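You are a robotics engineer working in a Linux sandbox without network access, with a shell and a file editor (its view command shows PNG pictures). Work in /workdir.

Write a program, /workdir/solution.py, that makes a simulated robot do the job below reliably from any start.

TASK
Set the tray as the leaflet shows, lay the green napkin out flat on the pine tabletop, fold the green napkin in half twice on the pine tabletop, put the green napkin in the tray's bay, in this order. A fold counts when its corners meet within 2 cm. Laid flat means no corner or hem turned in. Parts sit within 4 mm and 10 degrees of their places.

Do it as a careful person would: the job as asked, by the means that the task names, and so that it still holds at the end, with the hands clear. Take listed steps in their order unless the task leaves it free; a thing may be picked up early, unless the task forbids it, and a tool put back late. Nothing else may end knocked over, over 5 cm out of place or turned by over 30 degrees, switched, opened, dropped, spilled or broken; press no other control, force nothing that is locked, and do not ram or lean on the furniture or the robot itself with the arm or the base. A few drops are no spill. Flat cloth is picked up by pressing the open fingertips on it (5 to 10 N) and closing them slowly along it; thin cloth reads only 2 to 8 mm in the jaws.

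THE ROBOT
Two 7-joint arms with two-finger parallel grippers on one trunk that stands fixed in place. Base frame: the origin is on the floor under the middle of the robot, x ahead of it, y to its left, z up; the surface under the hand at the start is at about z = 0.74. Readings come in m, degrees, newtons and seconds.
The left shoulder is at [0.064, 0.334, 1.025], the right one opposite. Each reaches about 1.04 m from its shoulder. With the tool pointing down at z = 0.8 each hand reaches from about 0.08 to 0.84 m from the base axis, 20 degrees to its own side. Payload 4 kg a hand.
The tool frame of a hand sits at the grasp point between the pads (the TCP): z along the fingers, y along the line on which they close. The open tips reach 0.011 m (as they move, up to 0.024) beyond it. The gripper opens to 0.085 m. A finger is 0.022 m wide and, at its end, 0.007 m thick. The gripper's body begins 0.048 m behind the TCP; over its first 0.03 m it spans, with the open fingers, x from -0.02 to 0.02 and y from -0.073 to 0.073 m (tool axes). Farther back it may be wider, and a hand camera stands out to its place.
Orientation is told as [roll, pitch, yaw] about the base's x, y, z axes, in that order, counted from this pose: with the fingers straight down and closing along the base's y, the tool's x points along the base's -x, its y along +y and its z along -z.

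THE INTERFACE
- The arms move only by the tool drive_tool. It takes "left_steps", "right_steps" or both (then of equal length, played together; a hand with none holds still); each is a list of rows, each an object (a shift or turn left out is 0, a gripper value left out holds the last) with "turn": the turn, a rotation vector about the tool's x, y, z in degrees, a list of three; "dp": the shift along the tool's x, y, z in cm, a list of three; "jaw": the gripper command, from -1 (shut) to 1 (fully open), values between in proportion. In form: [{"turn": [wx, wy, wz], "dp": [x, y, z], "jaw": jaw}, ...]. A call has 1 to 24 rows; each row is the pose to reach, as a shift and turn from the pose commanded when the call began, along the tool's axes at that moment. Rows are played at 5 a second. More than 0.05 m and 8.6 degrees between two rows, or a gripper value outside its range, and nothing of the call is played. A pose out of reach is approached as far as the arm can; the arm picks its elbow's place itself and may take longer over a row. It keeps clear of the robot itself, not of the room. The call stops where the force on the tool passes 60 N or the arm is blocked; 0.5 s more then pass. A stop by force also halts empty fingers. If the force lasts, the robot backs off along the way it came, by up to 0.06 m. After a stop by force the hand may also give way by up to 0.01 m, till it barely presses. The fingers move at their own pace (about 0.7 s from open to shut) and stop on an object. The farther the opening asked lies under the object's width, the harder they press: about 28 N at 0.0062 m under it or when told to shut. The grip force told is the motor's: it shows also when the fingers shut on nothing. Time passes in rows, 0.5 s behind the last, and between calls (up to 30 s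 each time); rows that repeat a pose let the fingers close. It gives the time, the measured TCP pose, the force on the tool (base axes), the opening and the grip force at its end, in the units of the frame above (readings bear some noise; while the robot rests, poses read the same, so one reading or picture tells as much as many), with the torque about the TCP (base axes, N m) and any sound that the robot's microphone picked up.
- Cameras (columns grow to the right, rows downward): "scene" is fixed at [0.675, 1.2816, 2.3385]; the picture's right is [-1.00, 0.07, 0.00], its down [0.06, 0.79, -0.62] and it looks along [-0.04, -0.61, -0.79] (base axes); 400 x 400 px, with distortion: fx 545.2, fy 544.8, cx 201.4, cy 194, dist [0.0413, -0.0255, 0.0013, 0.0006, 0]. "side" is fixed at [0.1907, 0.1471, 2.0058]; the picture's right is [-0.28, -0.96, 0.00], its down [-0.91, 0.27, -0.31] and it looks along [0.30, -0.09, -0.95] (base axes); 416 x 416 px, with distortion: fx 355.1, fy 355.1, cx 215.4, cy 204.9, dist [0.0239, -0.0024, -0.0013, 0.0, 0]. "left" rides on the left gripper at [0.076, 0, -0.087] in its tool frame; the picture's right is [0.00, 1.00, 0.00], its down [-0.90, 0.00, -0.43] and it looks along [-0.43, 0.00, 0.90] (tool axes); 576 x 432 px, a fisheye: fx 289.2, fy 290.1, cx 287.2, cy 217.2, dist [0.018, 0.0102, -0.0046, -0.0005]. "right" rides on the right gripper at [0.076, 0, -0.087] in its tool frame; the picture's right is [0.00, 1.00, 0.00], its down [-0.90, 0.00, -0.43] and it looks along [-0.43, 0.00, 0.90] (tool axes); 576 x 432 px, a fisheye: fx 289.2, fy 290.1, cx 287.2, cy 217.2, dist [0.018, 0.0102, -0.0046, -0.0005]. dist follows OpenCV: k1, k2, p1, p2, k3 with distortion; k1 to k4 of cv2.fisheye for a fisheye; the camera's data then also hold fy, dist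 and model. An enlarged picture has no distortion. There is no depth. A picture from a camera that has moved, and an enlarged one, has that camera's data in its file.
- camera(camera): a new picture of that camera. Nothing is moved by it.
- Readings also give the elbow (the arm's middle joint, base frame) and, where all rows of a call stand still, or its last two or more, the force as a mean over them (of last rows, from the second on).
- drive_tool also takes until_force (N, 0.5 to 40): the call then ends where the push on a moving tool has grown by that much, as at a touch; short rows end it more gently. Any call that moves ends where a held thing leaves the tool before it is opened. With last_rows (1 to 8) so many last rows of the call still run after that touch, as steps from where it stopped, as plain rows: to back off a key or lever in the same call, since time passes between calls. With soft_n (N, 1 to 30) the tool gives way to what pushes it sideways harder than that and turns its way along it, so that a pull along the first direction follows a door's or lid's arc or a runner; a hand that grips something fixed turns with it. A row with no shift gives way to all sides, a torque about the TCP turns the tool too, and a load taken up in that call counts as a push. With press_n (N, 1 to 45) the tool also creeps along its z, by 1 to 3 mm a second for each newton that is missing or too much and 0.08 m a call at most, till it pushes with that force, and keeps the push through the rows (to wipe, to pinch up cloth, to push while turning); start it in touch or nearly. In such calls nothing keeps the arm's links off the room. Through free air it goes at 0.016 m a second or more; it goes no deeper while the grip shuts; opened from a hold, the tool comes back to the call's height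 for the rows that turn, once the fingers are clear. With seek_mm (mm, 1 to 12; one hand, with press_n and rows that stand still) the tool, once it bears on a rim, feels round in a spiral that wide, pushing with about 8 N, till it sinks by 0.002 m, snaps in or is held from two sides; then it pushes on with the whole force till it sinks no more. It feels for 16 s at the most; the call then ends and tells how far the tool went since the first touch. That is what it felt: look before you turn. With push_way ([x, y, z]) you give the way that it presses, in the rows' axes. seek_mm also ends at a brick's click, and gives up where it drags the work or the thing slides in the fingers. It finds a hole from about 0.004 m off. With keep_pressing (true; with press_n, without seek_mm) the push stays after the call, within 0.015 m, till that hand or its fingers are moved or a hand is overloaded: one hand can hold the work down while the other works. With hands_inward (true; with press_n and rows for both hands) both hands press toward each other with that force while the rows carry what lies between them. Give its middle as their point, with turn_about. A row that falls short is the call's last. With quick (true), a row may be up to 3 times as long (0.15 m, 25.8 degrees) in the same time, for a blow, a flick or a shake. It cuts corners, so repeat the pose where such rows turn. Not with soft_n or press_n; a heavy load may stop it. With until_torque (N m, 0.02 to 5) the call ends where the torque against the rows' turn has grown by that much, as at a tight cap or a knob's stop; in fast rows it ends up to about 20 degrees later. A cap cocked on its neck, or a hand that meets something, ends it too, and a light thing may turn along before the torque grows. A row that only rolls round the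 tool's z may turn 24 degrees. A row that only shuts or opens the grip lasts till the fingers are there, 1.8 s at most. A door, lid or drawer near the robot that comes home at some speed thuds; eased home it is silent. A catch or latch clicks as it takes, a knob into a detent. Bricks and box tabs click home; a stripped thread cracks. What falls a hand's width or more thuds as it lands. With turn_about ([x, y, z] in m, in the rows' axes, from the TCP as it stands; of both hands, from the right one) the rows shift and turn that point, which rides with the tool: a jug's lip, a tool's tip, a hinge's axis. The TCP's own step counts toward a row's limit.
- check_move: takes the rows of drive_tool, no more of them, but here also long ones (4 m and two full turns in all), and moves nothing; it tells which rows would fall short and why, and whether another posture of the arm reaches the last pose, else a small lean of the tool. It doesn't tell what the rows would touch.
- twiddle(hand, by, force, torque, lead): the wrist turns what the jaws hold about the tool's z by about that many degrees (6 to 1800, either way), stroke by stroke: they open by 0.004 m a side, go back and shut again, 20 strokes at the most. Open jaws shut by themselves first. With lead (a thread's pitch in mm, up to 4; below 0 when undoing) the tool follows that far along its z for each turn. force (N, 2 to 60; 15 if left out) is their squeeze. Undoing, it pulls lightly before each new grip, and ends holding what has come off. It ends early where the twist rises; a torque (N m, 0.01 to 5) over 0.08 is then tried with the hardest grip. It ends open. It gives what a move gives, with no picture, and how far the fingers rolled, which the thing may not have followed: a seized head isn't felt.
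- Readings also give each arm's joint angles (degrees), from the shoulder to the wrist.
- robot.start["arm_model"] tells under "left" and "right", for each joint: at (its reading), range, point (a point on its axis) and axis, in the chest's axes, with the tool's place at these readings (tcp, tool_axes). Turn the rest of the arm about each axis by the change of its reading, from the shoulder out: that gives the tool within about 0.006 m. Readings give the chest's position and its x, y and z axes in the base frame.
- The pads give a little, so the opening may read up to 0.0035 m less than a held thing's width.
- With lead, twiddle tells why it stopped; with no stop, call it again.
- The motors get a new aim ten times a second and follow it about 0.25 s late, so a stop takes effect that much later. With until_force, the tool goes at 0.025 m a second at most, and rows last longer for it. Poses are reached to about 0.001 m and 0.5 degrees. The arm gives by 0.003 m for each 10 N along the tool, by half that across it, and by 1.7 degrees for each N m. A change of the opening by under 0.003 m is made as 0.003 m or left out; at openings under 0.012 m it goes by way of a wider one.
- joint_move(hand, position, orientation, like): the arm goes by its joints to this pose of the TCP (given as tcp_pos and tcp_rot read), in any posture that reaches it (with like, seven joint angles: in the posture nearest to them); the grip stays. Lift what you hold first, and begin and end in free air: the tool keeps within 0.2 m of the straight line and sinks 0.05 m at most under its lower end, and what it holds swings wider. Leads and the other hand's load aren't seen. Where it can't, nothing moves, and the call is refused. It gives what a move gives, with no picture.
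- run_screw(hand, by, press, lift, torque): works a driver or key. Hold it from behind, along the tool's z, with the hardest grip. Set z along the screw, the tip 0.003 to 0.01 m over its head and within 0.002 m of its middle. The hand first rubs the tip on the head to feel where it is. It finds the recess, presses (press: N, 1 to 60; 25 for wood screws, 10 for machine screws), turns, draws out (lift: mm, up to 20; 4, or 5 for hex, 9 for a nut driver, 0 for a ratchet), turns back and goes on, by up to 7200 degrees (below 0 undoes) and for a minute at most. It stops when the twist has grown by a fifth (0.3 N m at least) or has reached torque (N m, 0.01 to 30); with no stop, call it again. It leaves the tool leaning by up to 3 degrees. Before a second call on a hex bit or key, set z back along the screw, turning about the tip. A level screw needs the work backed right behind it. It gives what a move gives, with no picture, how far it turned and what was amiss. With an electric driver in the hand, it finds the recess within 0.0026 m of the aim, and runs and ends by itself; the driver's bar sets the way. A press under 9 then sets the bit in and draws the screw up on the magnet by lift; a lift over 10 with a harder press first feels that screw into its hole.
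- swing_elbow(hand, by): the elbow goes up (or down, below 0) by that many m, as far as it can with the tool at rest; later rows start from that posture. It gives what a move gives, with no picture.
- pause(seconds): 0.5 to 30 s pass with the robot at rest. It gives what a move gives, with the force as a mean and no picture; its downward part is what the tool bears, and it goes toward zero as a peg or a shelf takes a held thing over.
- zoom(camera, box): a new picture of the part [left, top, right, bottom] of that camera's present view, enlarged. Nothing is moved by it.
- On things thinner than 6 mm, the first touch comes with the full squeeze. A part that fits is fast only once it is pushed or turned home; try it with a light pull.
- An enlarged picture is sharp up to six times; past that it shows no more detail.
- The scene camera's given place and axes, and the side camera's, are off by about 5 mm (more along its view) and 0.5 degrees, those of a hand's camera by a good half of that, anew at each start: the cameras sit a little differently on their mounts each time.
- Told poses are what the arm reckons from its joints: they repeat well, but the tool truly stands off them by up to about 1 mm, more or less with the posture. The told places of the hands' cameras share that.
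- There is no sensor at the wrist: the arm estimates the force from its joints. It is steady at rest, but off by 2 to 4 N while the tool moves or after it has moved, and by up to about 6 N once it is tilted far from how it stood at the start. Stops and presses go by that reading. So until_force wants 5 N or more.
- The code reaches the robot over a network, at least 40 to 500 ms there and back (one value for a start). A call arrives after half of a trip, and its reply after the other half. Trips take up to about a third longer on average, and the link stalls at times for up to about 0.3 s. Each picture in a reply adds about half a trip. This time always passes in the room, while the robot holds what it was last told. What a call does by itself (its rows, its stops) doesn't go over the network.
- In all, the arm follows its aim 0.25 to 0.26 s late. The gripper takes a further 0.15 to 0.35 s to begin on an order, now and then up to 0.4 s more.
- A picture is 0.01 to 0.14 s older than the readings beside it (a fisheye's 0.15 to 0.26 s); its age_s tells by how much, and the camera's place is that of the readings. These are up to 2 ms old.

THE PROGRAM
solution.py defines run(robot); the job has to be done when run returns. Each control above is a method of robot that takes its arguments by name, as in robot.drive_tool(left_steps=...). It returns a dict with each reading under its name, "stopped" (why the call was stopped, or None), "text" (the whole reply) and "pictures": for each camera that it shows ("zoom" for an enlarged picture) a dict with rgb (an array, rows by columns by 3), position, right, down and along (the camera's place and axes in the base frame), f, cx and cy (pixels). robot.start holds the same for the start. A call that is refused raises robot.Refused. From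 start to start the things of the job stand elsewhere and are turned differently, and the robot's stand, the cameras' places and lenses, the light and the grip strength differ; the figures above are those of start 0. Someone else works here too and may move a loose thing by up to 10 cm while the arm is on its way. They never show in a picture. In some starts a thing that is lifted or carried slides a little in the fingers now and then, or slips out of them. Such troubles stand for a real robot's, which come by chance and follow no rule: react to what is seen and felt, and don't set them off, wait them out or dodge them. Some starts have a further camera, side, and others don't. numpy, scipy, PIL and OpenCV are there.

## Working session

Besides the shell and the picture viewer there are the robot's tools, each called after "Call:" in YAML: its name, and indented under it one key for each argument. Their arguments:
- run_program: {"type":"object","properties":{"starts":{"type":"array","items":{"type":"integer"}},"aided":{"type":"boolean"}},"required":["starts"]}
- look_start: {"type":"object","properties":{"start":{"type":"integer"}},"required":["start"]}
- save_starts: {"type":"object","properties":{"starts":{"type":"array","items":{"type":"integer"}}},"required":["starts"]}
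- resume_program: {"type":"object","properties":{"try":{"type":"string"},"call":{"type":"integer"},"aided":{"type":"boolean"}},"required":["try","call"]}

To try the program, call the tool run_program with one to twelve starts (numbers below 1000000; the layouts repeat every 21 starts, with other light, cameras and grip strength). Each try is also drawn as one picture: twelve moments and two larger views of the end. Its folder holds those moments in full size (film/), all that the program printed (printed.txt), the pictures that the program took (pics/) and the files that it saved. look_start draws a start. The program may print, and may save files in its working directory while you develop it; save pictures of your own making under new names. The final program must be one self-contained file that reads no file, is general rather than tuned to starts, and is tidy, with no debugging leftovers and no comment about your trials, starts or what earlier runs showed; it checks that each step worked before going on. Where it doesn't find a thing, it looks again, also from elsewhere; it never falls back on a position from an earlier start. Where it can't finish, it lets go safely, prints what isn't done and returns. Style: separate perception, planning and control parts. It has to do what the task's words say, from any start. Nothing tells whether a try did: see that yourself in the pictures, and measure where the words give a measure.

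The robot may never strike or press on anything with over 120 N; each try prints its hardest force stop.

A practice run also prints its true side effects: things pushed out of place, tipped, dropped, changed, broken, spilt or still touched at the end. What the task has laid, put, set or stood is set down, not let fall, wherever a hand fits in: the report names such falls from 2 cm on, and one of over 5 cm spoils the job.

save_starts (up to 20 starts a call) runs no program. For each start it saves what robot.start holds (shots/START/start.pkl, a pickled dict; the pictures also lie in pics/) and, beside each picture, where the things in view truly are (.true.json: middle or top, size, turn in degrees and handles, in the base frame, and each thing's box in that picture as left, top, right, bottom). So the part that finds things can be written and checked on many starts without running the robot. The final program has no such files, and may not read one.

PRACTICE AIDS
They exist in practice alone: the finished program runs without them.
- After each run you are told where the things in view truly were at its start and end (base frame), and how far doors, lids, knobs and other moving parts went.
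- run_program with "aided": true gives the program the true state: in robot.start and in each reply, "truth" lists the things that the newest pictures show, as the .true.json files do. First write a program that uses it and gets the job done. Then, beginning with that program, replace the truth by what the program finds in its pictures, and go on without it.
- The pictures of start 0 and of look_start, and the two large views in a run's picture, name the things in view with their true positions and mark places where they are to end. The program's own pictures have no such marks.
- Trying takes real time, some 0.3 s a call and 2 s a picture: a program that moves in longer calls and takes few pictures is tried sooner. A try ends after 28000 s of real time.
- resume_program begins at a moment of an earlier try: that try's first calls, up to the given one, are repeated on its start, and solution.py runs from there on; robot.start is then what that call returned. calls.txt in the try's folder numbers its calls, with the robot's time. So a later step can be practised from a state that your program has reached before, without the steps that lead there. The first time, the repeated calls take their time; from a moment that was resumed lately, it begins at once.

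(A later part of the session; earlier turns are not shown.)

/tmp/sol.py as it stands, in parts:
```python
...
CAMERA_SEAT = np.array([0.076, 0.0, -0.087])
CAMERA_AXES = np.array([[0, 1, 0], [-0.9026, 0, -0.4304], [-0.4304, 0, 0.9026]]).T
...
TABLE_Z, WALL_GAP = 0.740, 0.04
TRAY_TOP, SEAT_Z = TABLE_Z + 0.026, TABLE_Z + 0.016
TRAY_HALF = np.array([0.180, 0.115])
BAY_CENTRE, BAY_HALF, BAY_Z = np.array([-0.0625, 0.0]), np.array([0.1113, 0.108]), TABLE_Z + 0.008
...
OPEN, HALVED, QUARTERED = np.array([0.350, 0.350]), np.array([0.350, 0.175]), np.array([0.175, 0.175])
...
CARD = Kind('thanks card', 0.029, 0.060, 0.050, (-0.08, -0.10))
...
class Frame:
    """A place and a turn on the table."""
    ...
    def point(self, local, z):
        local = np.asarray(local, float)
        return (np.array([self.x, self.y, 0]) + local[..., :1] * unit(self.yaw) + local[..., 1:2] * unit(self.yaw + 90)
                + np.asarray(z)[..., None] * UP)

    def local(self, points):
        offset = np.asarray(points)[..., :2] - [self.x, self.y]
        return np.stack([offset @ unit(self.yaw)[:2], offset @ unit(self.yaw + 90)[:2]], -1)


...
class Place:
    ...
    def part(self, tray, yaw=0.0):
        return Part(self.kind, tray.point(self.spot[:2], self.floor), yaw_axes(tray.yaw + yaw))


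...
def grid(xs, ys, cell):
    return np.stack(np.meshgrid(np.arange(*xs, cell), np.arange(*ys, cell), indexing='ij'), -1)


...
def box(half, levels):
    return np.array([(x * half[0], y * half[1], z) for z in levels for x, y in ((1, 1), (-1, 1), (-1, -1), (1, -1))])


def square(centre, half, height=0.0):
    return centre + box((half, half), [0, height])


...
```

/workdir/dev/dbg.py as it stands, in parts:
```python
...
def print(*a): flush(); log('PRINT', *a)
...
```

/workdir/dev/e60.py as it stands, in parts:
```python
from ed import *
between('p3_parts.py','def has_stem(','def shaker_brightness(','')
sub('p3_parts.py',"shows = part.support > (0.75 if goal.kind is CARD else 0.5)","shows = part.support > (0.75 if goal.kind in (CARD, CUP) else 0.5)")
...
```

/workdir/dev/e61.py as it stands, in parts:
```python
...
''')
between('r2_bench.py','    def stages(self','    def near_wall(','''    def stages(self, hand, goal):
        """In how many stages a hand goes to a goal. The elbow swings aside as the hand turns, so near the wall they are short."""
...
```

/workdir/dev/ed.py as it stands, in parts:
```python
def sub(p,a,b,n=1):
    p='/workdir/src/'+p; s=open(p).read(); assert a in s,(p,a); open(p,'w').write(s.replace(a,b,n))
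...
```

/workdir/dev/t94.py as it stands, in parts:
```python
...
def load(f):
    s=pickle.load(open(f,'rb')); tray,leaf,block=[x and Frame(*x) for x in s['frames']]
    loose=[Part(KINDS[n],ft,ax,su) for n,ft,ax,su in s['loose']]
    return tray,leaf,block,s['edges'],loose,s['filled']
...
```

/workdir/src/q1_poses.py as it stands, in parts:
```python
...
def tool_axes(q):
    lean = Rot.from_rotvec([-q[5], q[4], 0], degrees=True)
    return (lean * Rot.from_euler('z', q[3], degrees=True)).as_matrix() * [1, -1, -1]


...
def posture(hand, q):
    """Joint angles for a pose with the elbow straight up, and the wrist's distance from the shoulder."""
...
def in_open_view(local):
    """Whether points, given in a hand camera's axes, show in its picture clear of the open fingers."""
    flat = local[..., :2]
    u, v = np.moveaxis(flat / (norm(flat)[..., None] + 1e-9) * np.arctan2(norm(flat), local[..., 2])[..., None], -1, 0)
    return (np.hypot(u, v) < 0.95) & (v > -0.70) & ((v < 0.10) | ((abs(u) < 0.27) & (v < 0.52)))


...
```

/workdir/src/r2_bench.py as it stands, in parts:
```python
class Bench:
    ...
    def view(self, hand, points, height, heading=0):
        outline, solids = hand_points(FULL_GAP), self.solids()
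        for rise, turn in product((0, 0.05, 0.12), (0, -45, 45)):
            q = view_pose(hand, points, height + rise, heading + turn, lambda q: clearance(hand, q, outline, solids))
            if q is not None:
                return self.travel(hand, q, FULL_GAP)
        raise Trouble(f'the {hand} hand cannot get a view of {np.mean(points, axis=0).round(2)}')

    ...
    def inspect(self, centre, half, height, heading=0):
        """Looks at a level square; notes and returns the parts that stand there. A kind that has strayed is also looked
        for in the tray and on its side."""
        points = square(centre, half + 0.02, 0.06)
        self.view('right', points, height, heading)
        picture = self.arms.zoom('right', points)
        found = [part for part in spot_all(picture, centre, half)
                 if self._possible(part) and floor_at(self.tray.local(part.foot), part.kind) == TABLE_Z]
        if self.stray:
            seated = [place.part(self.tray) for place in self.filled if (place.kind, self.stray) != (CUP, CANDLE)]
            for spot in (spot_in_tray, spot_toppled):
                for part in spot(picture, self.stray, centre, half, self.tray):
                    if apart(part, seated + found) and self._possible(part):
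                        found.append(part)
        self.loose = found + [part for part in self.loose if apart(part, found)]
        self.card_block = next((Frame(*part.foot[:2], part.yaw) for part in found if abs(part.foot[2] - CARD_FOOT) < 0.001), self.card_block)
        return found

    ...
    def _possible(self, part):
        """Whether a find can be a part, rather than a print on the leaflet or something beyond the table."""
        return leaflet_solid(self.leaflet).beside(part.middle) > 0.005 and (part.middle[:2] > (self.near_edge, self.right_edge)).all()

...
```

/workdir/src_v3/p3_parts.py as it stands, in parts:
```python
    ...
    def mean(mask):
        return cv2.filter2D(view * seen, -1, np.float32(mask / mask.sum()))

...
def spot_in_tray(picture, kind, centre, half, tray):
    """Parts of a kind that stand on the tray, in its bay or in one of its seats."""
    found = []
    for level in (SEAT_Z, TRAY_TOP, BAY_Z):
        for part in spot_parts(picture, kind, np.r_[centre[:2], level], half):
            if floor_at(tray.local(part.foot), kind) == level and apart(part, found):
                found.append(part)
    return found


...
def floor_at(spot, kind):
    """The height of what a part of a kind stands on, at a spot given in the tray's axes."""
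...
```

```bash
cd /workdir/dev; python - <<'E'
from ed import *
sub('r2_bench.py',"if self._possible(part) and floor_at(self.tray.local(part.foot), part.kind) == TABLE_Z]","if self._possible(part) and (abs(self.tray.local(part.foot)) > TRAY_HALF + 0.012).any()]")
sub('p3_parts.py',"    for level in (SEAT_Z, TRAY_TOP, BAY_Z):\n        for part in spot_parts","    for level in (SEAT_Z,) if kind is CARD else (SEAT_Z, TRAY_TOP, BAY_Z):\n        for part in spot_parts")
E
cat > t101.py <<'E'
from lib import *
exec(open('/workdir/src/r2_bench.py').read())
import pickle
print([ (j['range']) for j in pickle.load(open(glob.glob('/workdir/shots/*/start.pkl')[0],'rb'))['arm_model']['right']['joints']] if 0 else '')
class B(Bench):
    def travel(s,h,q,g): s.q=q
for tx,ty in ((.495,-.22),(.495,-.02),(.545,-.17),(.595,-.22),(.645,-.07)):
    b=B(None); b.tray=Frame(tx,ty,0); b.near_edge=tx-.226; b.right_edge=ty-.43; b.leaflet=Frame(tx+.2,ty-.09,0); bad=[]; flat=[]
    def tryv(pts,h,hd,lab,hand='right'):
        try: b.view(hand,pts,h,hd)
        except Trouble: bad.append(lab); return
        eye=b.q[:3]+tool_axes(b.q)@CAMERA_SEAT; vis=in_open_view((pts-eye)@tool_axes(b.q)@CAMERA_AXES).mean()
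        if vis<.7: bad.append((lab,round(vis,2)))
    for xs,ys,h,hd in (((0.12,0.30,0.48),(0.17,0.41),0.37,0),((0.09,0.21),(0.11,0.29),0.32,0),((0.09,0.24),(0.09,0.24),0.24,-45),((.04,.08,.12,.2),(.05,.1,.15,.25),.2,0),((.04,.08,.12,.2),(.05,.1,.15,.25),.37,0)):
        for y,x in product(ys,xs): tryv(square(np.array([b.near_edge+x,b.right_edge+y,TABLE_Z]),(.075 if h==.2 else h*.38)+.02,.06),h,hd,(x,y,h))
    tryv(square(b.tray.point((0,0.15),TABLE_Z),0.2),.4,0,'calL','left')
    for off in ((-0.08,0),(0.18,0)): tryv(square(b.tray.point((0,-TRAY_HALF[1]-.14),TABLE_Z)+np.r_[off,0],.14),.39,0,('cal',off))
    y=max(0.35 if b.near_edge<.34 else .3,ty+.42)
    for x in (.16,.19): tryv(Frame(b.near_edge+x,y,0).point(box(OPEN/2+.01,[0]),TABLE_Z),.47,0,('nap',x),'left')
    print(tx,ty,bad)
E
python t101.py; python - <<'E'
import pickle,glob
m=pickle.load(open(glob.glob('/workdir/shots/*/start.pkl')[0],'rb'))['arm_model']['right']; print(type(m), str(m)[:1200])
E
python mock.py dbg.py cl.py notray.py | tail -3; cd ..; dev/build.sh dev/dbg.py dev/cl.py
```

```text
0.495 -0.22 [((0.04, 0.05, 0.2), 0.5), ((0.08, 0.05, 0.2), 0.5), ((0.12, 0.05, 0.2), 0.5), ((0.04, 0.1, 0.2), 0.62), ((0.08, 0.1, 0.2), 0.62), ((0.12, 0.1, 0.2), 0.5), ((0.2, 0.1, 0.2), 0.62), ((0.04, 0.15, 0.2), 0.5), ((0.08, 0.15, 0.2), 0.5), ((0.12, 0.15, 0.2), 0.5), ((0.2, 0.15, 0.2), 0.5), ((0.04, 0.25, 0.2), 0.5), ((0.08, 0.25, 0.2), 0.5), ((0.12, 0.25, 0.2), 0.5), ((0.2, 0.25, 0.2), 0.5), ((0.04, 0.15, 0.37), 0.62), ((0.04, 0.25, 0.37), 0.5), ((0.08, 0.25, 0.37), 0.62)]
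0.495 -0.02 [((0.12, 0.17, 0.37), 0.5), ((0.09, 0.29, 0.32), 0.5), ((0.04, 0.05, 0.2), 0.5), ((0.08, 0.05, 0.2), 0.5), ((0.12, 0.05, 0.2), 0.5), ((0.2, 0.05, 0.2), 0.5), ((0.04, 0.1, 0.2), 0.5), ((0.08, 0.1, 0.2), 0.5), ((0.12, 0.1, 0.2), 0.5), ((0.2, 0.1, 0.2), 0.5), ((0.04, 0.15, 0.2), 0.5), ((0.08, 0.15, 0.2), 0.5), ((0.12, 0.15, 0.2), 0.5), ((0.2, 0.15, 0.2), 0.5), ((0.04, 0.25, 0.2), 0.5), ((0.08, 0.25, 0.2), 0.5), ((0.12, 0.25, 0.2), 0.5), ((0.2, 0.25, 0.2), 0.5), ((0.04, 0.05, 0.37), 0.5), ((0.08, 0.05, 0.37), 0.5), ((0.2, 0.05, 0.37), 0.62), ((0.04, 0.1, 0.37), 0.5), ((0.08, 0.15, 0.37), 0.62), ((0.12, 0.15, 0.37), 0.5), ((0.2, 0.15, 0.37), 0.5), ((0.08, 0.25, 0.37), 0.5), ((0.12, 0.25, 0.37), 0.5), ((0.2, 0.25, 0.37), 0.62), (('cal', (-0.08, 0)), 0.5)]
0.545 -0.17 [((0.04, 0.05, 0.2), 0.5), ((0.08, 0.05, 0.2), 0.5), ((0.12, 0.05, 0.2), 0.5), ((0.04, 0.1, 0.2), 0.5), ((0.08, 0.1, 0.2), 0.5), ((0.12, 0.1, 0.2), 0.5), ((0.2, 0.1, 0.2), 0.62), ((0.04, 0.15, 0.2), 0.5), ((0.08, 0.15, 0.2), 0.5), ((0.12, 0.15, 0.2), 0.5), ((0.2, 0.15, 0.2), 0.5), ((0.04, 0.25, 0.2), 0.5), ((0.08, 0.25, 0.2), 0.5), ((0.12, 0.25, 0.2), 0.5), ((0.2, 0.25, 0.2), 0.5)]
0.595 -0.22 [((0.04, 0.05, 0.2), 0.5), ((0.04, 0.1, 0.2), 0.5), ((0.08, 0.1, 0.2), 0.62), ((0.12, 0.1, 0.2), 0.62), ((0.2, 0.1, 0.2), 0.62), ((0.04, 0.15, 0.2), 0.5), ((0.08, 0.15, 0.2), 0.5), ((0.12, 0.15, 0.2), 0.62), ((0.2, 0.15, 0.2), 0.5), ((0.04, 0.25, 0.2), 0.5), ((0.08, 0.25, 0.2), 0.5), ((0.12, 0.25, 0.2), 0.5), ((0.2, 0.25, 0.2), 0.5)]
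0.645 -0.07 [((0.04, 0.05, 0.2), 0.5), ((0.08, 0.05, 0.2), 0.5), ((0.12, 0.05, 0.2), 0.5), ((0.2, 0.05, 0.2), 0.62), ((0.04, 0.1, 0.2), 0.5), ((0.08, 0.1, 0.2), 0.5), ((0.12, 0.1, 0.2), 0.5), ((0.2, 0.1, 0.2), 0.5), ((0.04, 0.15, 0.2), 0.5), ((0.08, 0.15, 0.2), 0.5), ((0.12, 0.15, 0.2), 0.5), ((0.04, 0.25, 0.2), 0.5), ((0.08, 0.25, 0.2), 0.5), ((0.12, 0.25, 0.2), 0.5), ((0.2, 0.25, 0.2), 0.5), ((0.04, 0.25, 0.37), 0.62)]
<class 'dict'> {'at': [-25.01, 30.45, -57.77, 89.71, 26.49, 74.49, 143.58], 'range': [[-175.0, 175.0], [-126.0, 126.0], [-175.0, 175.0], [2.0, 145.0], [-175.0, 175.0], [-117.0, 117.0], [-175.0, 175.0]], 'point': [[0.06, -0.33, -0.1284], [0.0577, -0.3349, 0.0], [0.1516, -0.3857, 0.1814], [0.2455, -0.4257, 0.3655], [0.4046, -0.3017, 0.3128], [0.4868, -0.241, 0.2846], [0.487, -0.2409, 0.1172]], 'axis': [[0.0, 0.0, 1.0], [0.4228, 0.9062, 0.0], [-0.4592, 0.2142, -0.8621], [-0.4354, 0.7916, 0.4287], [-0.7766, -0.5711, 0.2659], [-0.5927, 0.8054, -0.0015], [-0.0021, 0.0003, 1.0]], 'slides': [False, False, False, False, False, False, False], 'tcp': [0.4873, -0.241, -0.0249], 'tool_axes': [[-1.0, 0.0013, -0.0021], [0.0013, 1.0, -0.0003], [0.0021, -0.0003, -1.0]]}
second_fold k9 E228 | S [210, 373] 0 [350, 175] rag 0 ov [-35, -35] E171 | S [158, 373] 0 [350, 175] rag 0 ov [17, 17] cnr -17 E303 F 0 0 hem [2.0, 2.0]  cnr 245 J 53 -20 76 E350 | S [160, 373] 0 [175, 175] rag 0 ov [-73, -73] t109 n89
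put_in_bay k15 E196 | S [150, 373] 0 [175, 175] rag 0 ov [-62, -62] E159 | S [70, 373] 0 [175, 175] rag 0 ov [17, 17] cnr -17 E313 F 0 0 hem [2.0, 2.0]  J 53 -20 76 t167 n131
end t 167.50000000000003 cpu 8 elbow y -0.249
2155 solution.py
```

```bash
cd /workdir/dev; cat > t101.py <<'E'
from lib import *
exec(open('/workdir/src/r2_bench.py').read())
class B(Bench):
    def travel(s,h,q,g): s.q=q
new=arm_strain
def old(hand,q):
    joints, span = posture(hand, q)
    return max(0, (span - 0.66) / 0.058, (0.33 - span) / 0.06, (abs(joints[5]) - 95) / 17, (28 - joints[5]) / 16,(abs(joints[6]) - 110) / 45)
for tx,ty in ((.495,-.22),(.495,-.02),(.495,-.07),(.545,-.17),(.545,-.07),(.595,-.22)):
    b=B(None); b.tray=Frame(tx,ty,0); b.near_edge=tx-.226; b.right_edge=ty-.43; b.leaflet=Frame(tx+.2,ty-.09,0); bad=[]
    def tryv(c,half,pts,h,hd,lab,hand='right'):
        global arm_strain
        out=[]
        for arm_strain in (old,new):
            try: b.view(hand,pts,h,hd)
            except Trouble: out.append(-1); continue
            g=Frame(*c[:2],0).point(grid((-half,half),(-half,half),half/5),TABLE_Z+.03).reshape(-1,3); g=g[g[:,0]>b.near_edge+.02]
            eye=b.q[:3]+tool_axes(b.q)@CAMERA_SEAT; out.append(round(in_open_view((g-eye)@tool_axes(b.q)@CAMERA_AXES).mean(),2))
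        if abs(out[0]-out[1])>.03 or out[1]<.6: bad.append((lab,*out))
    for xs,ys,h,hd in (((0.12,0.30,0.48),(0.17,0.41),0.37,0),((0.09,0.21),(0.11,0.29),0.32,0),((0.09,0.24),(0.09,0.24),0.24,-45),((.04,.08,.12,.2),(.05,.1,.15,.25),.2,0),((.04,.08,.12,.2),(.05,.1,.15,.25),.37,0)):
        for y,x in product(ys,xs): c=np.array([b.near_edge+x,b.right_edge+y,TABLE_Z]); hf=(.075 if h==.2 else h*.38); tryv(c,.03 if h==.2 else hf,square(c,hf+.02,.06),h,hd,(x,y,h))
    c=b.tray.point((0,0.15),TABLE_Z); tryv(b.tray.point((0,0),TABLE_Z),.15,square(c,0.2),.4,0,'calL','left')
    for off in ((-0.08,0),(0.18,0)): c=b.tray.point((0,-TRAY_HALF[1]-.14),TABLE_Z)+np.r_[off,0]; tryv(c,.18,square(c,.14),.39,0,('cal',off))
    y=max(0.35 if b.near_edge<.34 else .3,ty+.42)
    for x in (.16,.19): f=Frame(b.near_edge+x,y,0); tryv(f.point((0,0),0),.18,f.point(box(OPEN/2+.01,[0]),TABLE_Z),.47,0,('nap',x),'left')
    print(tx,ty,bad)
E
python t101.py
```

```text
0.495 -0.22 [((0.04, 0.25, 0.2), 0.5, 0.5)]
0.495 -0.02 [((0.12, 0.17, 0.37), 0.46, 0.46), ((0.04, 0.05, 0.2), 0.0, 0.0), ((0.08, 0.05, 0.2), 0.1, 0.1), ((0.04, 0.1, 0.2), 0.39, 0.39), ((0.04, 0.15, 0.2), 0.39, 0.39), ((0.04, 0.05, 0.37), 0.0, 0.0), ((0.08, 0.15, 0.37), 0.54, 0.54), ((0.12, 0.15, 0.37), 0.45, 0.45), ((0.08, 0.25, 0.37), 0.43, 0.43), ((0.12, 0.25, 0.37), 0.5, 0.5), (('cal', (-0.08, 0)), 0.48, 0.48)]
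0.495 -0.07 [((0.12, 0.17, 0.37), 0.44, 0.44), ((0.09, 0.29, 0.32), 0.43, 0.43), ((0.04, 0.05, 0.2), 0.0, 0.0), ((0.08, 0.05, 0.2), 0.0, 0.0), ((0.04, 0.1, 0.2), 0.5, 0.5), ((0.04, 0.15, 0.2), 0.39, 0.39), ((0.04, 0.25, 0.2), 0.5, 0.5), ((0.04, 0.05, 0.37), 0.0, 0.0), ((0.12, 0.25, 0.37), 0.5, 0.5), (('cal', (-0.08, 0)), 0.46, 0.46)]
0.545 -0.17 []
0.545 -0.07 [((0.08, 0.25, 0.37), 0.43, 0.43)]
0.595 -0.22 []
```

Call:
run_program:
  starts: [2292,2294,2296,2298,2299,2300,2301,2302,2304,2305,2306,2307]
  aided: true

```text
start 2292: the program ran to its end; ended at 757 s after 329 calls; force stops 0; side effects: none; picture: runs/056_start2292/film.png
truly, at the start (base frame, m): copper cup middle [0.64, -0.374, 0.76], turned 73.0 degrees; copper cup middle [0.725, -0.387, 0.76], turned -166.0 degrees; salt shaker middle [0.552, -0.313, 0.769], turned 109.0 degrees; pepper shaker middle [0.511, -0.372, 0.769], turned -161.0 degrees; mini white pumpkin middle [0.642, -0.237, 0.76], turned 88.0 degrees; mini orange pumpkin middle [0.547, -0.222, 0.761], turned -93.0 degrees; thanks card middle [0.737, -0.261, 0.776], turned -110.0 degrees; votive candle middle [0.477, -0.278, 0.774], turned -119.0 degrees; votive candle middle [0.967, -0.246, 0.774], turned -9.0 degrees; green napkin middle [0.589, 0.269, 0.74], its own corners [[0.392, 0.416, 0.713], [0.443, 0.069, 0.741], [0.789, 0.126, 0.741], [0.726, 0.473, 0.741]], 100% lying open; pine tabletop top [0.74, 0.1, 0.74], turned -90.0 degrees; tray's bay top [0.584, -0.07, 0.748], turned -90.0 degrees; guest tray middle [0.645, -0.07, 0.753], turned -90.0 degrees; card block middle [0.737, -0.261, 0.748], turned -110.0 degrees
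truly, at the end (base frame, m): copper cup middle [0.783, 0.004, 0.776], turned 74.0 degrees; copper cup middle [0.783, -0.145, 0.776], turned -167.0 degrees; salt shaker middle [0.724, 0.011, 0.785], turned 99.0 degrees; pepper shaker middle [0.725, -0.15, 0.785], turned -162.0 degrees; mini white pumpkin middle [0.725, -0.043, 0.776], turned -89.0 degrees; mini orange pumpkin middle [0.725, -0.097, 0.777], turned -90.0 degrees; thanks card middle [0.787, -0.07, 0.786], turned -90.0 degrees; votive candle middle [0.783, 0.004, 0.794], turned -148.0 degrees; votive candle middle [0.783, -0.145, 0.794], turned -19.0 degrees; green napkin middle [0.588, -0.072, 0.752], its own corners [[0.504, 0.004, 0.752], [0.503, -0.001, 0.751], [0.497, 0.004, 0.75], [0.505, -0.001, 0.752]], 26% lying open; pine tabletop top [0.74, 0.1, 0.74], turned -90.0 degrees; tray's bay top [0.584, -0.07, 0.748], turned -90.0 degrees; guest tray middle [0.645, -0.07, 0.753], turned -90.0 degrees; card block middle [0.737, -0.261, 0.748], turned -110.0 degrees; tray leaflet middle [0.943, 0.054, 0.873], turned -89.0 degrees

start 2294: the program ran to its end; ended at 638 s after 330 calls; force stops 0; side effects: none; picture: runs/056_start2294/film.png
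truly, at the start (base frame, m): copper cup middle [0.712, -0.355, 0.76], turned -81.0 degrees; copper cup middle [0.793, -0.421, 0.76], turned 95.0 degrees; salt shaker middle [0.677, -0.426, 0.769], turned -126.0 degrees; pepper shaker middle [0.543, -0.456, 0.769], turned -40.0 degrees; mini white pumpkin middle [0.515, -0.228, 0.76], turned 24.0 degrees; mini orange pumpkin middle [0.641, -0.225, 0.761], turned -86.0 degrees; thanks card middle [0.873, -0.305, 0.776], turned -56.0 degrees; votive candle middle [0.583, -0.39, 0.774], turned -141.0 degrees; votive candle middle [0.726, -0.225, 0.774], turned -30.0 degrees; green napkin middle [0.58, 0.286, 0.739], its own corners [[0.398, 0.392, 0.675], [0.472, 0.062, 0.741], [0.802, 0.182, 0.741], [0.675, 0.512, 0.741]], 100% lying open; pine tabletop top [0.74, 0.1, 0.74], turned -90.0 degrees; tray's bay top [0.584, -0.07, 0.748], turned -90.0 degrees; guest tray middle [0.645, -0.07, 0.753], turned -90.0 degrees
truly, at the end (base frame, m): copper cup middle [0.783, 0.004, 0.776], turned -81.0 degrees; copper cup middle [0.783, -0.145, 0.776], turned 95.0 degrees; salt shaker middle [0.725, 0.012, 0.785], turned -136.0 degrees; pepper shaker middle [0.726, -0.15, 0.785], turned -41.0 degrees; mini white pumpkin middle [0.724, -0.042, 0.776], turned -89.0 degrees; mini orange pumpkin middle [0.724, -0.097, 0.777], turned -91.0 degrees; thanks card middle [0.785, -0.069, 0.786], turned -90.0 degrees; votive candle middle [0.784, 0.004, 0.794], turned -140.0 degrees; votive candle middle [0.783, -0.145, 0.794], turned -30.0 degrees; green napkin middle [0.591, -0.067, 0.754], its own corners [[0.501, 0.009, 0.751], [0.505, -0.001, 0.75], [0.499, 0.005, 0.749], [0.508, -0.007, 0.752]], 25% lying open; pine tabletop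 top [0.74, 0.1, 0.74], turned -90.0 degrees; tray's bay top [0.584, -0.07, 0.748], turned -90.0 degrees; guest tray middle [0.645, -0.07, 0.753], turned -90.0 degrees; tray leaflet middle [0.949, 0.05, 0.873], turned -90.0 degrees; card block middle [0.873, -0.305, 0.748], turned -56.0 degrees

start 2296: the program ran to its end; ended at 744 s after 380 calls; force stops 0; side effects: none; picture: runs/056_start2296/film.png
truly, at the start (base frame, m): copper cup middle [0.383, -0.336, 0.76], turned -115.0 degrees; copper cup middle [0.587, -0.254, 0.76], turned 168.0 degrees; salt shaker middle [0.516, -0.291, 0.769], turned 90.0 degrees; pepper shaker middle [0.454, -0.352, 0.769], turned -86.0 degrees; mini white pumpkin middle [0.367, -0.241, 0.76], turned 33.0 degrees; mini orange pumpkin middle [0.459, -0.267, 0.761], turned -92.0 degrees; thanks card middle [0.703, -0.28, 0.776], turned -91.0 degrees; votive candle middle [0.804, -0.21, 0.774], turned 124.0 degrees; votive candle middle [0.613, -0.352, 0.774], turned 24.0 degrees; green napkin middle [0.524, 0.246, 0.74], its own corners [[0.307, 0.384, 0.741], [0.387, 0.04, 0.748], [0.73, 0.113, 0.741], [0.65, 0.457, 0.741]], 100% lying open; pine tabletop top [0.64, 0.1, 0.74], turned -90.0 degrees; tray's bay top [0.484, -0.07, 0.748], turned -90.0 degrees; card block middle [0.703, -0.28, 0.748], turned -91.0 degrees; guest tray middle [0.545, -0.07, 0.753], turned -90.0 degrees; tray leaflet middle [0.849, 0.05, 0.873], turned -90.0 degrees
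truly, at the end (base frame, m): copper cup middle [0.686, 0.005, 0.776], turned -37.0 degrees; copper cup middle [0.683, -0.144, 0.776], turned 165.0 degrees; salt shaker middle [0.629, 0.013, 0.785], turned 89.0 degrees; pepper shaker middle [0.625, -0.148, 0.785], turned -88.0 degrees; mini white pumpkin middle [0.626, -0.041, 0.776], turned -91.0 degrees; mini orange pumpkin middle [0.625, -0.095, 0.777], turned -92.0 degrees; thanks card middle [0.688, -0.069, 0.786], turned -92.0 degrees; votive candle middle [0.683, -0.143, 0.794], turned 83.0 degrees; votive candle middle [0.686, 0.005, 0.794], turned 23.0 degrees; green napkin middle [0.493, -0.064, 0.753], its own corners [[0.403, 0.01, 0.756], [0.413, 0.009, 0.753], [0.411, 0.016, 0.751], [0.415, 0.014, 0.755]], 26% lying open; pine tabletop top [0.64, 0.1, 0.74], turned -90.0 degrees; tray's bay top [0.485, -0.063, 0.748], turned -92.0 degrees; guest tray middle [0.546, -0.065, 0.753], turned -92.0 degrees; card block middle [0.703, -0.28, 0.748], turned -91.0 degrees; tray leaflet middle [0.849, 0.05, 0.873], turned -90.0 degrees

start 2298: the program ran to its end; ended at 679 s after 361 calls; force stops 0; side effects: none; picture: runs/056_start2298/film.png
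truly, at the start (base frame, m): copper cup middle [0.536, -0.496, 0.76], turned -11.0 degrees; copper cup middle [0.706, -0.47, 0.76], turned -20.0 degrees; salt shaker middle [0.561, -0.399, 0.769], turned -147.0 degrees; pepper shaker middle [0.397, -0.317, 0.769], turned 172.0 degrees; mini white pumpkin middle [0.475, -0.363, 0.76], turned 77.0 degrees; mini orange pumpkin middle [0.459, -0.294, 0.761], turned -85.0 degrees; thanks card middle [0.72, -0.319, 0.776], turned -116.0 degrees; votive candle middle [0.447, -0.439, 0.774], turned -134.0 degrees; votive candle middle [0.53, -0.296, 0.774], turned 135.0 degrees; green napkin middle [0.527, 0.244, 0.74], its own corners [[0.425, 0.48, 0.741], [0.301, 0.151, 0.734], [0.623, 0.018, 0.741], [0.75, 0.348, 0.741]], 100% lying open; pine tabletop top [0.64, 0.05, 0.74], turned -90.0 degrees; tray's bay top [0.484, -0.12, 0.748], turned -90.0 degrees; card block middle [0.72, -0.319, 0.748], turned -116.0 degrees; guest tray middle [0.545, -0.12, 0.753], turned -90.0 degrees; tray leaflet middle [0.841, 0.002, 0.873], turned -90.0 degrees
truly, at the end (base frame, m): copper cup middle [0.682, -0.046, 0.776], turned -11.0 degrees; copper cup middle [0.683, -0.195, 0.776], turned -20.0 degrees; salt shaker middle [0.626, -0.04, 0.785], turned -150.0 degrees; pepper shaker middle [0.624, -0.201, 0.785], turned 172.0 degrees; mini white pumpkin middle [0.625, -0.093, 0.776], turned -89.0 degrees; mini orange pumpkin middle [0.624, -0.147, 0.777], turned -89.0 degrees; thanks card middle [0.687, -0.12, 0.786], turned -90.0 degrees; votive candle middle [0.683, -0.046, 0.794], turned -134.0 degrees; votive candle middle [0.683, -0.194, 0.794], turned 135.0 degrees; green napkin middle [0.475, -0.126, 0.752], its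 own corners [[0.388, -0.049, 0.752], [0.388, -0.059, 0.75], [0.385, -0.051, 0.749], [0.393, -0.059, 0.752]], 26% lying open; pine tabletop top [0.64, 0.05, 0.74], turned -90.0 degrees; tray's bay top [0.484, -0.12, 0.748], turned -90.0 degrees; guest tray middle [0.545, -0.12, 0.753], turned -90.0 degrees; card block middle [0.721, -0.319, 0.748], turned -116.0 degrees; tray leaflet middle [0.841, 0.002, 0.873], turned -90.0 degrees

start 2299: the program ran to its end; ended at 734 s after 336 calls; force stops 0; side effects: none; picture: runs/056_start2299/film.png
truly, at the start (base frame, m): copper cup middle [0.397, -0.331, 0.76], turned 167.0 degrees; copper cup middle [0.792, -0.293, 0.76], turned 160.0 degrees; salt shaker middle [0.331, -0.376, 0.769], turned 50.0 degrees; pepper shaker middle [0.354, -0.221, 0.769], turned -115.0 degrees; mini white pumpkin middle [0.669, -0.36, 0.76], turned -26.0 degrees; mini orange pumpkin middle [0.487, -0.212, 0.761], turned -82.0 degrees; thanks card middle [0.693, -0.256, 0.776], turned -82.0 degrees; votive candle middle [0.567, -0.215, 0.774], turned -94.0 degrees; votive candle middle [0.424, -0.267, 0.774], turned -180.0 degrees; green napkin middle [0.455, 0.393, 0.74], its own corners [[0.33, 0.617, 0.741], [0.246, 0.276, 0.719], [0.573, 0.177, 0.741], [0.666, 0.518, 0.741]], 100% lying open; pine tabletop top [0.59, 0.15, 0.74], turned -90.0 degrees; tray's bay top [0.434, -0.02, 0.748], turned -90.0 degrees; guest tray middle [0.495, -0.02, 0.753], turned -90.0 degrees; card block middle [0.693, -0.256, 0.748], turned -82.0 degrees; tray leaflet middle [0.793, 0.101, 0.873], turned -91.0 degrees
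truly, at the end (base frame, m): copper cup middle [0.632, 0.054, 0.776], turned 167.0 degrees; copper cup middle [0.634, -0.094, 0.776], turned 159.0 degrees; salt shaker middle [0.576, 0.061, 0.785], turned 51.0 degrees; pepper shaker middle [0.575, -0.1, 0.785], turned -115.0 degrees; mini white pumpkin middle [0.575, 0.007, 0.776], turned -89.0 degrees; mini orange pumpkin middle [0.574, -0.046, 0.777], turned -90.0 degrees; thanks card middle [0.637, -0.021, 0.786], turned -90.0 degrees; votive candle middle [0.635, -0.094, 0.794], turned -94.0 degrees; votive candle middle [0.633, 0.054, 0.794], turned -180.0 degrees; green napkin middle [0.438, -0.022, 0.754], its own corners [[0.352, 0.055, 0.75], [0.353, 0.043, 0.75], [0.352, 0.049, 0.749], [0.357, 0.054, 0.752]], 25% lying open; pine tabletop top [0.59, 0.15, 0.74], turned -90.0 degrees; tray's bay top [0.434, -0.02, 0.748], turned -90.0 degrees; guest tray middle [0.495, -0.02, 0.753], turned -90.0 degrees; card block middle [0.692, -0.256, 0.748], turned -82.0 degrees; tray leaflet middle [0.793, 0.101, 0.873], turned -91.0 degrees

start 2300: the program ran to its end; ended at 666 s after 337 calls; force stops 0; side effects: none; picture: runs/056_start2300/film.png
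truly, at the start (base frame, m): copper cup middle [0.535, -0.532, 0.76], turned -39.0 degrees; copper cup middle [0.641, -0.358, 0.76], turned -1.0 degrees; salt shaker middle [0.421, -0.343, 0.769], turned -52.0 degrees; pepper shaker middle [0.4, -0.451, 0.769], turned -128.0 degrees; mini white pumpkin middle [0.751, -0.452, 0.76], turned 46.0 degrees; mini orange pumpkin middle [0.506, -0.343, 0.761], turned -93.0 degrees; thanks card middle [0.841, -0.331, 0.776], turned -127.0 degrees; votive candle middle [0.58, -0.35, 0.774], turned -103.0 degrees; votive candle middle [0.644, -0.45, 0.774], turned 24.0 degrees; green napkin middle [0.579, 0.159, 0.74], its own corners [[0.397, 0.34, 0.741], [0.402, -0.013, 0.741], [0.752, -0.015, 0.741], [0.748, 0.338, 0.741]], 100% lying open; pine tabletop top [0.69, 0.0, 0.74], turned -90.0 degrees; tray's bay top [0.534, -0.17, 0.748], turned -90.0 degrees; guest tray middle [0.595, -0.17, 0.753], turned -90.0 degrees; card block middle [0.841, -0.331, 0.748], turned -127.0 degrees
truly, at the end (base frame, m): copper cup middle [0.733, -0.096, 0.776], turned -39.0 degrees; copper cup middle [0.733, -0.244, 0.776], turned -3.0 degrees; salt shaker middle [0.675, -0.09, 0.785], turned -52.0 degrees; pepper shaker middle [0.675, -0.25, 0.785], turned -125.0 degrees; mini white pumpkin middle [0.674, -0.144, 0.776], turned -88.0 degrees; mini orange pumpkin middle [0.674, -0.197, 0.777], turned -91.0 degrees; thanks card middle [0.737, -0.17, 0.786], turned -90.0 degrees; votive candle middle [0.734, -0.097, 0.794], turned -102.0 degrees; votive candle middle [0.734, -0.244, 0.794], turned 24.0 degrees; green napkin middle [0.535, -0.171, 0.752], its own corners [[0.447, -0.092, 0.751], [0.455, -0.096, 0.75], [0.446,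 -0.093, 0.749], [0.454, -0.095, 0.753]], 26% lying open; pine tabletop top [0.69, 0.0, 0.74], turned -90.0 degrees; tray's bay top [0.534, -0.17, 0.748], turned -90.0 degrees; guest tray middle [0.595, -0.17, 0.753], turned -90.0 degrees; tray leaflet middle [0.899, -0.05, 0.873], turned -90.0 degrees

start 2301: the program ran to its end; ended at 640 s after 337 calls; force stops 0; side effects: none; picture: runs/056_start2301/film.png
truly, at the start (base frame, m): copper cup middle [0.52, -0.454, 0.76], turned -143.0 degrees; copper cup middle [0.72, -0.371, 0.76], turned -10.0 degrees; salt shaker middle [0.535, -0.534, 0.769], turned 126.0 degrees; pepper shaker middle [0.333, -0.546, 0.769], turned -28.0 degrees; mini white pumpkin middle [0.335, -0.467, 0.76], turned 98.0 degrees; mini orange pumpkin middle [0.428, -0.431, 0.761], turned -106.0 degrees; thanks card middle [0.657, -0.466, 0.776], turned -91.0 degrees; votive candle middle [0.443, -0.577, 0.774], turned 81.0 degrees; votive candle middle [0.351, -0.399, 0.774], turned 75.0 degrees; green napkin middle [0.473, 0.18, 0.74], its own corners [[0.313, 0.381, 0.741], [0.277, 0.029, 0.741], [0.625, -0.012, 0.741], [0.661, 0.339, 0.741]], 100% lying open; pine tabletop top [0.59, -0.05, 0.74], turned -90.0 degrees; tray's bay top [0.434, -0.22, 0.748], turned -90.0 degrees; card block middle [0.657, -0.466, 0.748], turned -91.0 degrees; guest tray middle [0.495, -0.22, 0.753], turned -90.0 degrees; tray leaflet middle [0.799, -0.1, 0.873], turned -90.0 degrees
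truly, at the end (base frame, m): copper cup middle [0.634, -0.146, 0.776], turned -143.0 degrees; copper cup middle [0.634, -0.294, 0.776], turned -10.0 degrees; salt shaker middle [0.575, -0.14, 0.785], turned 127.0 degrees; pepper shaker middle [0.575, -0.3, 0.785], turned -29.0 degrees; mini white pumpkin middle [0.575, -0.194, 0.776], turned -89.0 degrees; mini orange pumpkin middle [0.574, -0.247, 0.777], turned -90.0 degrees; thanks card middle [0.637, -0.22, 0.786], turned -91.0 degrees; votive candle middle [0.635, -0.295, 0.794], turned 81.0 degrees; votive candle middle [0.634, -0.146, 0.794], turned 75.0 degrees; green napkin middle [0.44, -0.252, 0.755], its own corners [[0.366, -0.148, 0.755], [0.369, -0.168, 0.749], [0.381, -0.194, 0.749], [0.453, -0.199, 0.754]], 26% lying open; pine tabletop top [0.59, -0.05, 0.74], turned -90.0 degrees; tray's bay top [0.434, -0.22, 0.748], turned -90.0 degrees; guest tray middle [0.495, -0.22, 0.753], turned -90.0 degrees; tray leaflet middle [0.799, -0.1, 0.873], turned -90.0 degrees

start 2302: the program ran to its end; ended at 671 s after 310 calls; force stops 0; side effects: none; picture: runs/056_start2302/film.png
truly, at the start (base frame, m): copper cup middle [0.784, -0.321, 0.76], turned -102.0 degrees; copper cup middle [0.621, -0.323, 0.76], turned -176.0 degrees; salt shaker middle [0.567, -0.222, 0.769], turned -25.0 degrees; pepper shaker middle [0.4, -0.276, 0.769], turned -156.0 degrees; mini white pumpkin middle [0.394, -0.371, 0.76], turned 72.0 degrees; mini orange pumpkin middle [0.468, -0.265, 0.761], turned -83.0 degrees; thanks card middle [0.784, -0.198, 0.776], turned -126.0 degrees; votive candle middle [0.537, -0.283, 0.774], turned -179.0 degrees; votive candle middle [0.698,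 -0.379, 0.774], turned -86.0 degrees; green napkin middle [0.503, 0.274, 0.74], its own corners [[0.378, 0.499, 0.741], [0.296, 0.158, 0.717], [0.621, 0.059, 0.741], [0.715, 0.399, 0.741]], 100% lying open; pine tabletop top [0.64, 0.1, 0.74], turned -90.0 degrees; tray's bay top [0.484, -0.07, 0.748], turned -90.0 degrees; guest tray middle [0.545, -0.07, 0.753], turned -90.0 degrees; card block middle [0.784, -0.198, 0.748], turned -126.0 degrees; tray leaflet middle [0.844, 0.126, 0.873], turned -91.0 degrees
truly, at the end (base frame, m): copper cup middle [0.683, -0.144, 0.776], turned -102.0 degrees; copper cup middle [0.684, 0.004, 0.776], turned -174.0 degrees; salt shaker middle [0.626, 0.01, 0.785], turned -24.0 degrees; pepper shaker middle [0.625, -0.15, 0.785], turned -156.0 degrees; mini white pumpkin middle [0.626, -0.043, 0.776], turned -89.0 degrees; mini orange pumpkin middle [0.625, -0.097, 0.777], turned -91.0 degrees; thanks card middle [0.685, -0.071, 0.786], turned -90.0 degrees; votive candle middle [0.684, 0.003, 0.794], turned -179.0 degrees; votive candle middle [0.684, -0.143, 0.794], turned -86.0 degrees; green napkin middle [0.484, -0.075, 0.752], its own corners [[0.395, 0.008, 0.751], [0.396, -0.007, 0.75], [0.394, -0.001, 0.75], [0.404, 0.0, 0.753]], 26% lying open; pine tabletop top [0.64, 0.1, 0.74], turned -90.0 degrees; tray's bay top [0.484, -0.07, 0.748], turned -90.0 degrees; guest tray middle [0.545, -0.07, 0.753], turned -90.0 degrees; card block middle [0.784, -0.198, 0.748], turned -126.0 degrees

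start 2304: the program ran to its end; ended at 825 s after 352 calls; force stops 0; side effects: none; picture: runs/056_start2304/film.png
truly, at the start (base frame, m): copper cup middle [0.393, -0.367, 0.76], turned 88.0 degrees; copper cup middle [0.576, -0.309, 0.76], turned 65.0 degrees; salt shaker middle [0.407, -0.25, 0.769], turned -78.0 degrees; pepper shaker middle [0.601, -0.432, 0.769], turned -162.0 degrees; mini white pumpkin middle [0.467, -0.413, 0.76], turned -144.0 degrees; mini orange pumpkin middle [0.499, -0.249, 0.761], turned -95.0 degrees; thanks card middle [0.749, -0.31, 0.776], turned -109.0 degrees; votive candle middle [0.862, -0.257, 0.774], turned -27.0 degrees; votive candle middle [0.738, -0.436, 0.774], turned -114.0 degrees; green napkin middle [0.552, 0.316, 0.74], its own corners [[0.379, 0.506, 0.741], [0.366, 0.153, 0.741], [0.717, 0.134, 0.741], [0.729, 0.487, 0.741]], 100% lying open; pine tabletop top [0.64, 0.1, 0.74], turned -90.0 degrees; tray's bay top [0.484, -0.07, 0.748], turned -90.0 degrees; guest tray middle [0.545, -0.07, 0.753], turned -90.0 degrees; card block middle [0.749, -0.31, 0.748], turned -109.0 degrees; tray leaflet middle [0.849, 0.05, 0.873], turned -90.0 degrees
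truly, at the end (base frame, m): copper cup middle [0.683, 0.004, 0.776], turned 172.0 degrees; copper cup middle [0.683, -0.144, 0.776], turned 65.0 degrees; salt shaker middle [0.625, 0.01, 0.785], turned -77.0 degrees; pepper shaker middle [0.626, -0.151, 0.785], turned -162.0 degrees; mini white pumpkin middle [0.625, -0.044, 0.776], turned -85.0 degrees; mini orange pumpkin middle [0.624, -0.096, 0.777], turned -90.0 degrees; thanks card middle [0.687, -0.07, 0.786], turned -91.0 degrees; votive candle middle [0.684, -0.144, 0.794], turned -27.0 degrees; votive candle middle [0.684, 0.004, 0.794], turned -114.0 degrees; green napkin middle [0.492, -0.068, 0.754], its own corners [[0.398, 0.006, 0.75], [0.409, 0.0, 0.75], [0.399, 0.005, 0.749], [0.406, -0.006, 0.754]], 26% lying open; pine tabletop top [0.64, 0.1, 0.74], turned -90.0 degrees; tray's bay top [0.484, -0.07, 0.748], turned -90.0 degrees; guest tray middle [0.545, -0.07, 0.753], turned -90.0 degrees; card block middle [0.748, -0.31, 0.748], turned -109.0 degrees; tray leaflet middle [0.849, 0.05, 0.873], turned -90.0 degrees

start 2305: the program ran to its end; ended at 610 s after 323 calls; force stops 0; side effects: none; picture: runs/056_start2305/film.png
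truly, at the start (base frame, m): copper cup middle [0.711, -0.301, 0.76], turned -128.0 degrees; copper cup middle [0.346, -0.412, 0.76], turned -74.0 degrees; salt shaker middle [0.569, -0.274, 0.769], turned 119.0 degrees; pepper shaker middle [0.33, -0.316, 0.769], turned 64.0 degrees; mini white pumpkin middle [0.612, -0.423, 0.76], turned -25.0 degrees; mini orange pumpkin middle [0.409, -0.23, 0.761], turned -112.0 degrees; thanks card middle [0.646, -0.284, 0.776], turned -90.0 degrees; votive candle middle [0.466, -0.306, 0.774], turned 120.0 degrees; votive candle middle [0.453, -0.43, 0.774], turned 77.0 degrees; green napkin middle [0.483, 0.231, 0.741], its own corners [[0.341, 0.444, 0.741], [0.275, 0.097, 0.741], [0.617, 0.045, 0.77], [0.684, 0.372, 0.741]], 100% lying open; pine tabletop top [0.59, 0.1, 0.74], turned -90.0 degrees; tray's bay top [0.434, -0.07, 0.748], turned -90.0 degrees; guest tray middle [0.495, -0.07, 0.753], turned -90.0 degrees; tray leaflet middle [0.799, 0.05, 0.873], turned -90.0 degrees; card block middle [0.646, -0.284, 0.748], turned -90.0 degrees
truly, at the end (base frame, m): copper cup middle [0.633, -0.144, 0.776], turned -128.0 degrees; copper cup middle [0.634, 0.004, 0.776], turned -74.0 degrees; salt shaker middle [0.575, 0.01, 0.785], turned 120.0 degrees; pepper shaker middle [0.576, -0.151, 0.785], turned 64.0 degrees; mini white pumpkin middle [0.575, -0.043, 0.776], turned -89.0 degrees; mini orange pumpkin middle [0.574, -0.097, 0.777], turned -89.0 degrees; thanks card middle [0.637, -0.07, 0.786], turned -90.0 degrees; votive candle middle [0.634, -0.143, 0.794], turned 117.0 degrees; votive candle middle [0.634, 0.004, 0.794], turned 77.0 degrees; green napkin middle [0.438, -0.063, 0.752], its own corners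 [[0.347, 0.011, 0.752], [0.353, 0.005, 0.75], [0.343, 0.006, 0.751], [0.355, 0.006, 0.753]], 26% lying open; pine tabletop top [0.59, 0.1, 0.74], turned -90.0 degrees; tray's bay top [0.434, -0.07, 0.748], turned -90.0 degrees; guest tray middle [0.495, -0.07, 0.753], turned -90.0 degrees; card block middle [0.645, -0.284, 0.748], turned -90.0 degrees; tray leaflet middle [0.799, 0.05, 0.873], turned -90.0 degrees

start 2306: the program ran to its end; ended at 711 s after 328 calls; force stops 0; side effects: none; picture: runs/056_start2306/film.png
truly, at the start (base frame, m): copper cup middle [0.58, -0.318, 0.76], turned -48.0 degrees; copper cup middle [0.535, -0.409, 0.76], turned 91.0 degrees; salt shaker middle [0.496, -0.314, 0.769], turned -69.0 degrees; pepper shaker middle [0.403, -0.427, 0.769], turned 131.0 degrees; mini white pumpkin middle [0.776, -0.304, 0.76], turned 150.0 degrees; mini orange pumpkin middle [0.569, -0.244, 0.761], turned -74.0 degrees; thanks card middle [0.696, -0.29, 0.776], turned -114.0 degrees; votive candle middle [0.864, -0.253, 0.774], turned -70.0 degrees; votive candle middle [0.394, -0.342, 0.774], turned 41.0 degrees; green napkin middle [0.488, 0.291, 0.74], its own corners [[0.295, 0.435, 0.707], [0.345, 0.089, 0.741], [0.689, 0.152, 0.741], [0.62, 0.498, 0.741]], 100% lying open; pine tabletop top [0.64, 0.1, 0.74], turned -90.0 degrees; tray's bay top [0.484, -0.07, 0.748], turned -90.0 degrees; guest tray middle [0.545, -0.07, 0.753], turned -90.0 degrees; card block middle [0.696, -0.29, 0.748], turned -114.0 degrees
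truly, at the end (base frame, m): copper cup middle [0.683, -0.144, 0.776], turned -48.0 degrees; copper cup middle [0.683, 0.004, 0.776], turned 90.0 degrees; salt shaker middle [0.625, 0.01, 0.785], turned -68.0 degrees; pepper shaker middle [0.626, -0.151, 0.785], turned 131.0 degrees; mini white pumpkin middle [0.624, -0.044, 0.776], turned -90.0 degrees; mini orange pumpkin middle [0.624, -0.096, 0.777], turned -90.0 degrees; thanks card middle [0.687, -0.07, 0.786], turned -90.0 degrees; votive candle middle [0.683, -0.144, 0.794], turned -70.0 degrees; votive candle middle [0.684, 0.004, 0.794], turned -9.0 degrees; green napkin middle [0.485, -0.073, 0.752], its own corners [[0.397, 0.01, 0.753], [0.4, -0.001, 0.751], [0.397, 0.003, 0.75], [0.404, 0.001, 0.753]], 26% lying open; pine tabletop top [0.64, 0.1, 0.74], turned -90.0 degrees; tray's bay top [0.484, -0.07, 0.748], turned -90.0 degrees; guest tray middle [0.545, -0.07, 0.753], turned -90.0 degrees; card block middle [0.695, -0.29, 0.748], turned -114.0 degrees; tray leaflet middle [0.849, 0.05, 0.873], turned -90.0 degrees

start 2307: the program ran to its end; ended at 704 s after 377 calls; force stops 0; side effects: none; picture: runs/056_start2307/film.png
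truly, at the start (base frame, m): copper cup middle [0.638, -0.241, 0.76], turned -69.0 degrees; copper cup middle [0.703, -0.387, 0.76], turned 73.0 degrees; salt shaker middle [0.474, -0.324, 0.769], turned 88.0 degrees; pepper shaker middle [0.625, -0.308, 0.769], turned 128.0 degrees; mini white pumpkin middle [0.602, -0.414, 0.76], turned 115.0 degrees; mini orange pumpkin middle [0.524, -0.243, 0.761], turned -82.0 degrees; thanks card middle [0.806, -0.31, 0.776], turned -88.0 degrees; votive candle middle [0.884, -0.233, 0.774], turned 67.0 degrees; votive candle middle [0.528, -0.447, 0.774], turned -59.0 degrees; green napkin middle [0.617, 0.315, 0.74], its own corners [[0.391, 0.433, 0.73], [0.5, 0.098, 0.741], [0.835, 0.201, 0.741], [0.725, 0.536, 0.741]], 100% lying open; pine tabletop top [0.74, 0.1, 0.74], turned -90.0 degrees; tray's bay top [0.584, -0.07, 0.748], turned -90.0 degrees; guest tray middle [0.645, -0.07, 0.753], turned -90.0 degrees
truly, at the end (base frame, m): copper cup middle [0.783, 0.004, 0.776], turned -88.0 degrees; copper cup middle [0.782, -0.144, 0.776], turned 99.0 degrees; salt shaker middle [0.724, 0.011, 0.785], turned 68.0 degrees; pepper shaker middle [0.725, -0.151, 0.785], turned 128.0 degrees; mini white pumpkin middle [0.722, -0.046, 0.776], turned -86.0 degrees; mini orange pumpkin middle [0.724, -0.097, 0.777], turned -90.0 degrees; thanks card middle [0.787, -0.07, 0.786], turned -90.0 degrees; votive candle middle [0.781, -0.144, 0.794], turned 66.0 degrees; votive candle middle [0.783, 0.003, 0.794], turned 11.0 degrees; green napkin middle [0.589, -0.069, 0.754], its own corners [[0.498, 0.009, 0.752], [0.502, -0.003, 0.75], [0.497, 0.004, 0.751], [0.505, -0.005, 0.753]], 26% lying open; pine tabletop top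 [0.74, 0.1, 0.74], turned -90.0 degrees; tray's bay top [0.584, -0.07, 0.748], turned -90.0 degrees; guest tray middle [0.645, -0.07, 0.753], turned -90.0 degrees; card block middle [0.805, -0.31, 0.748], turned -88.0 degrees; tray leaflet middle [0.949, 0.05, 0.873], turned -90.0 degrees
```

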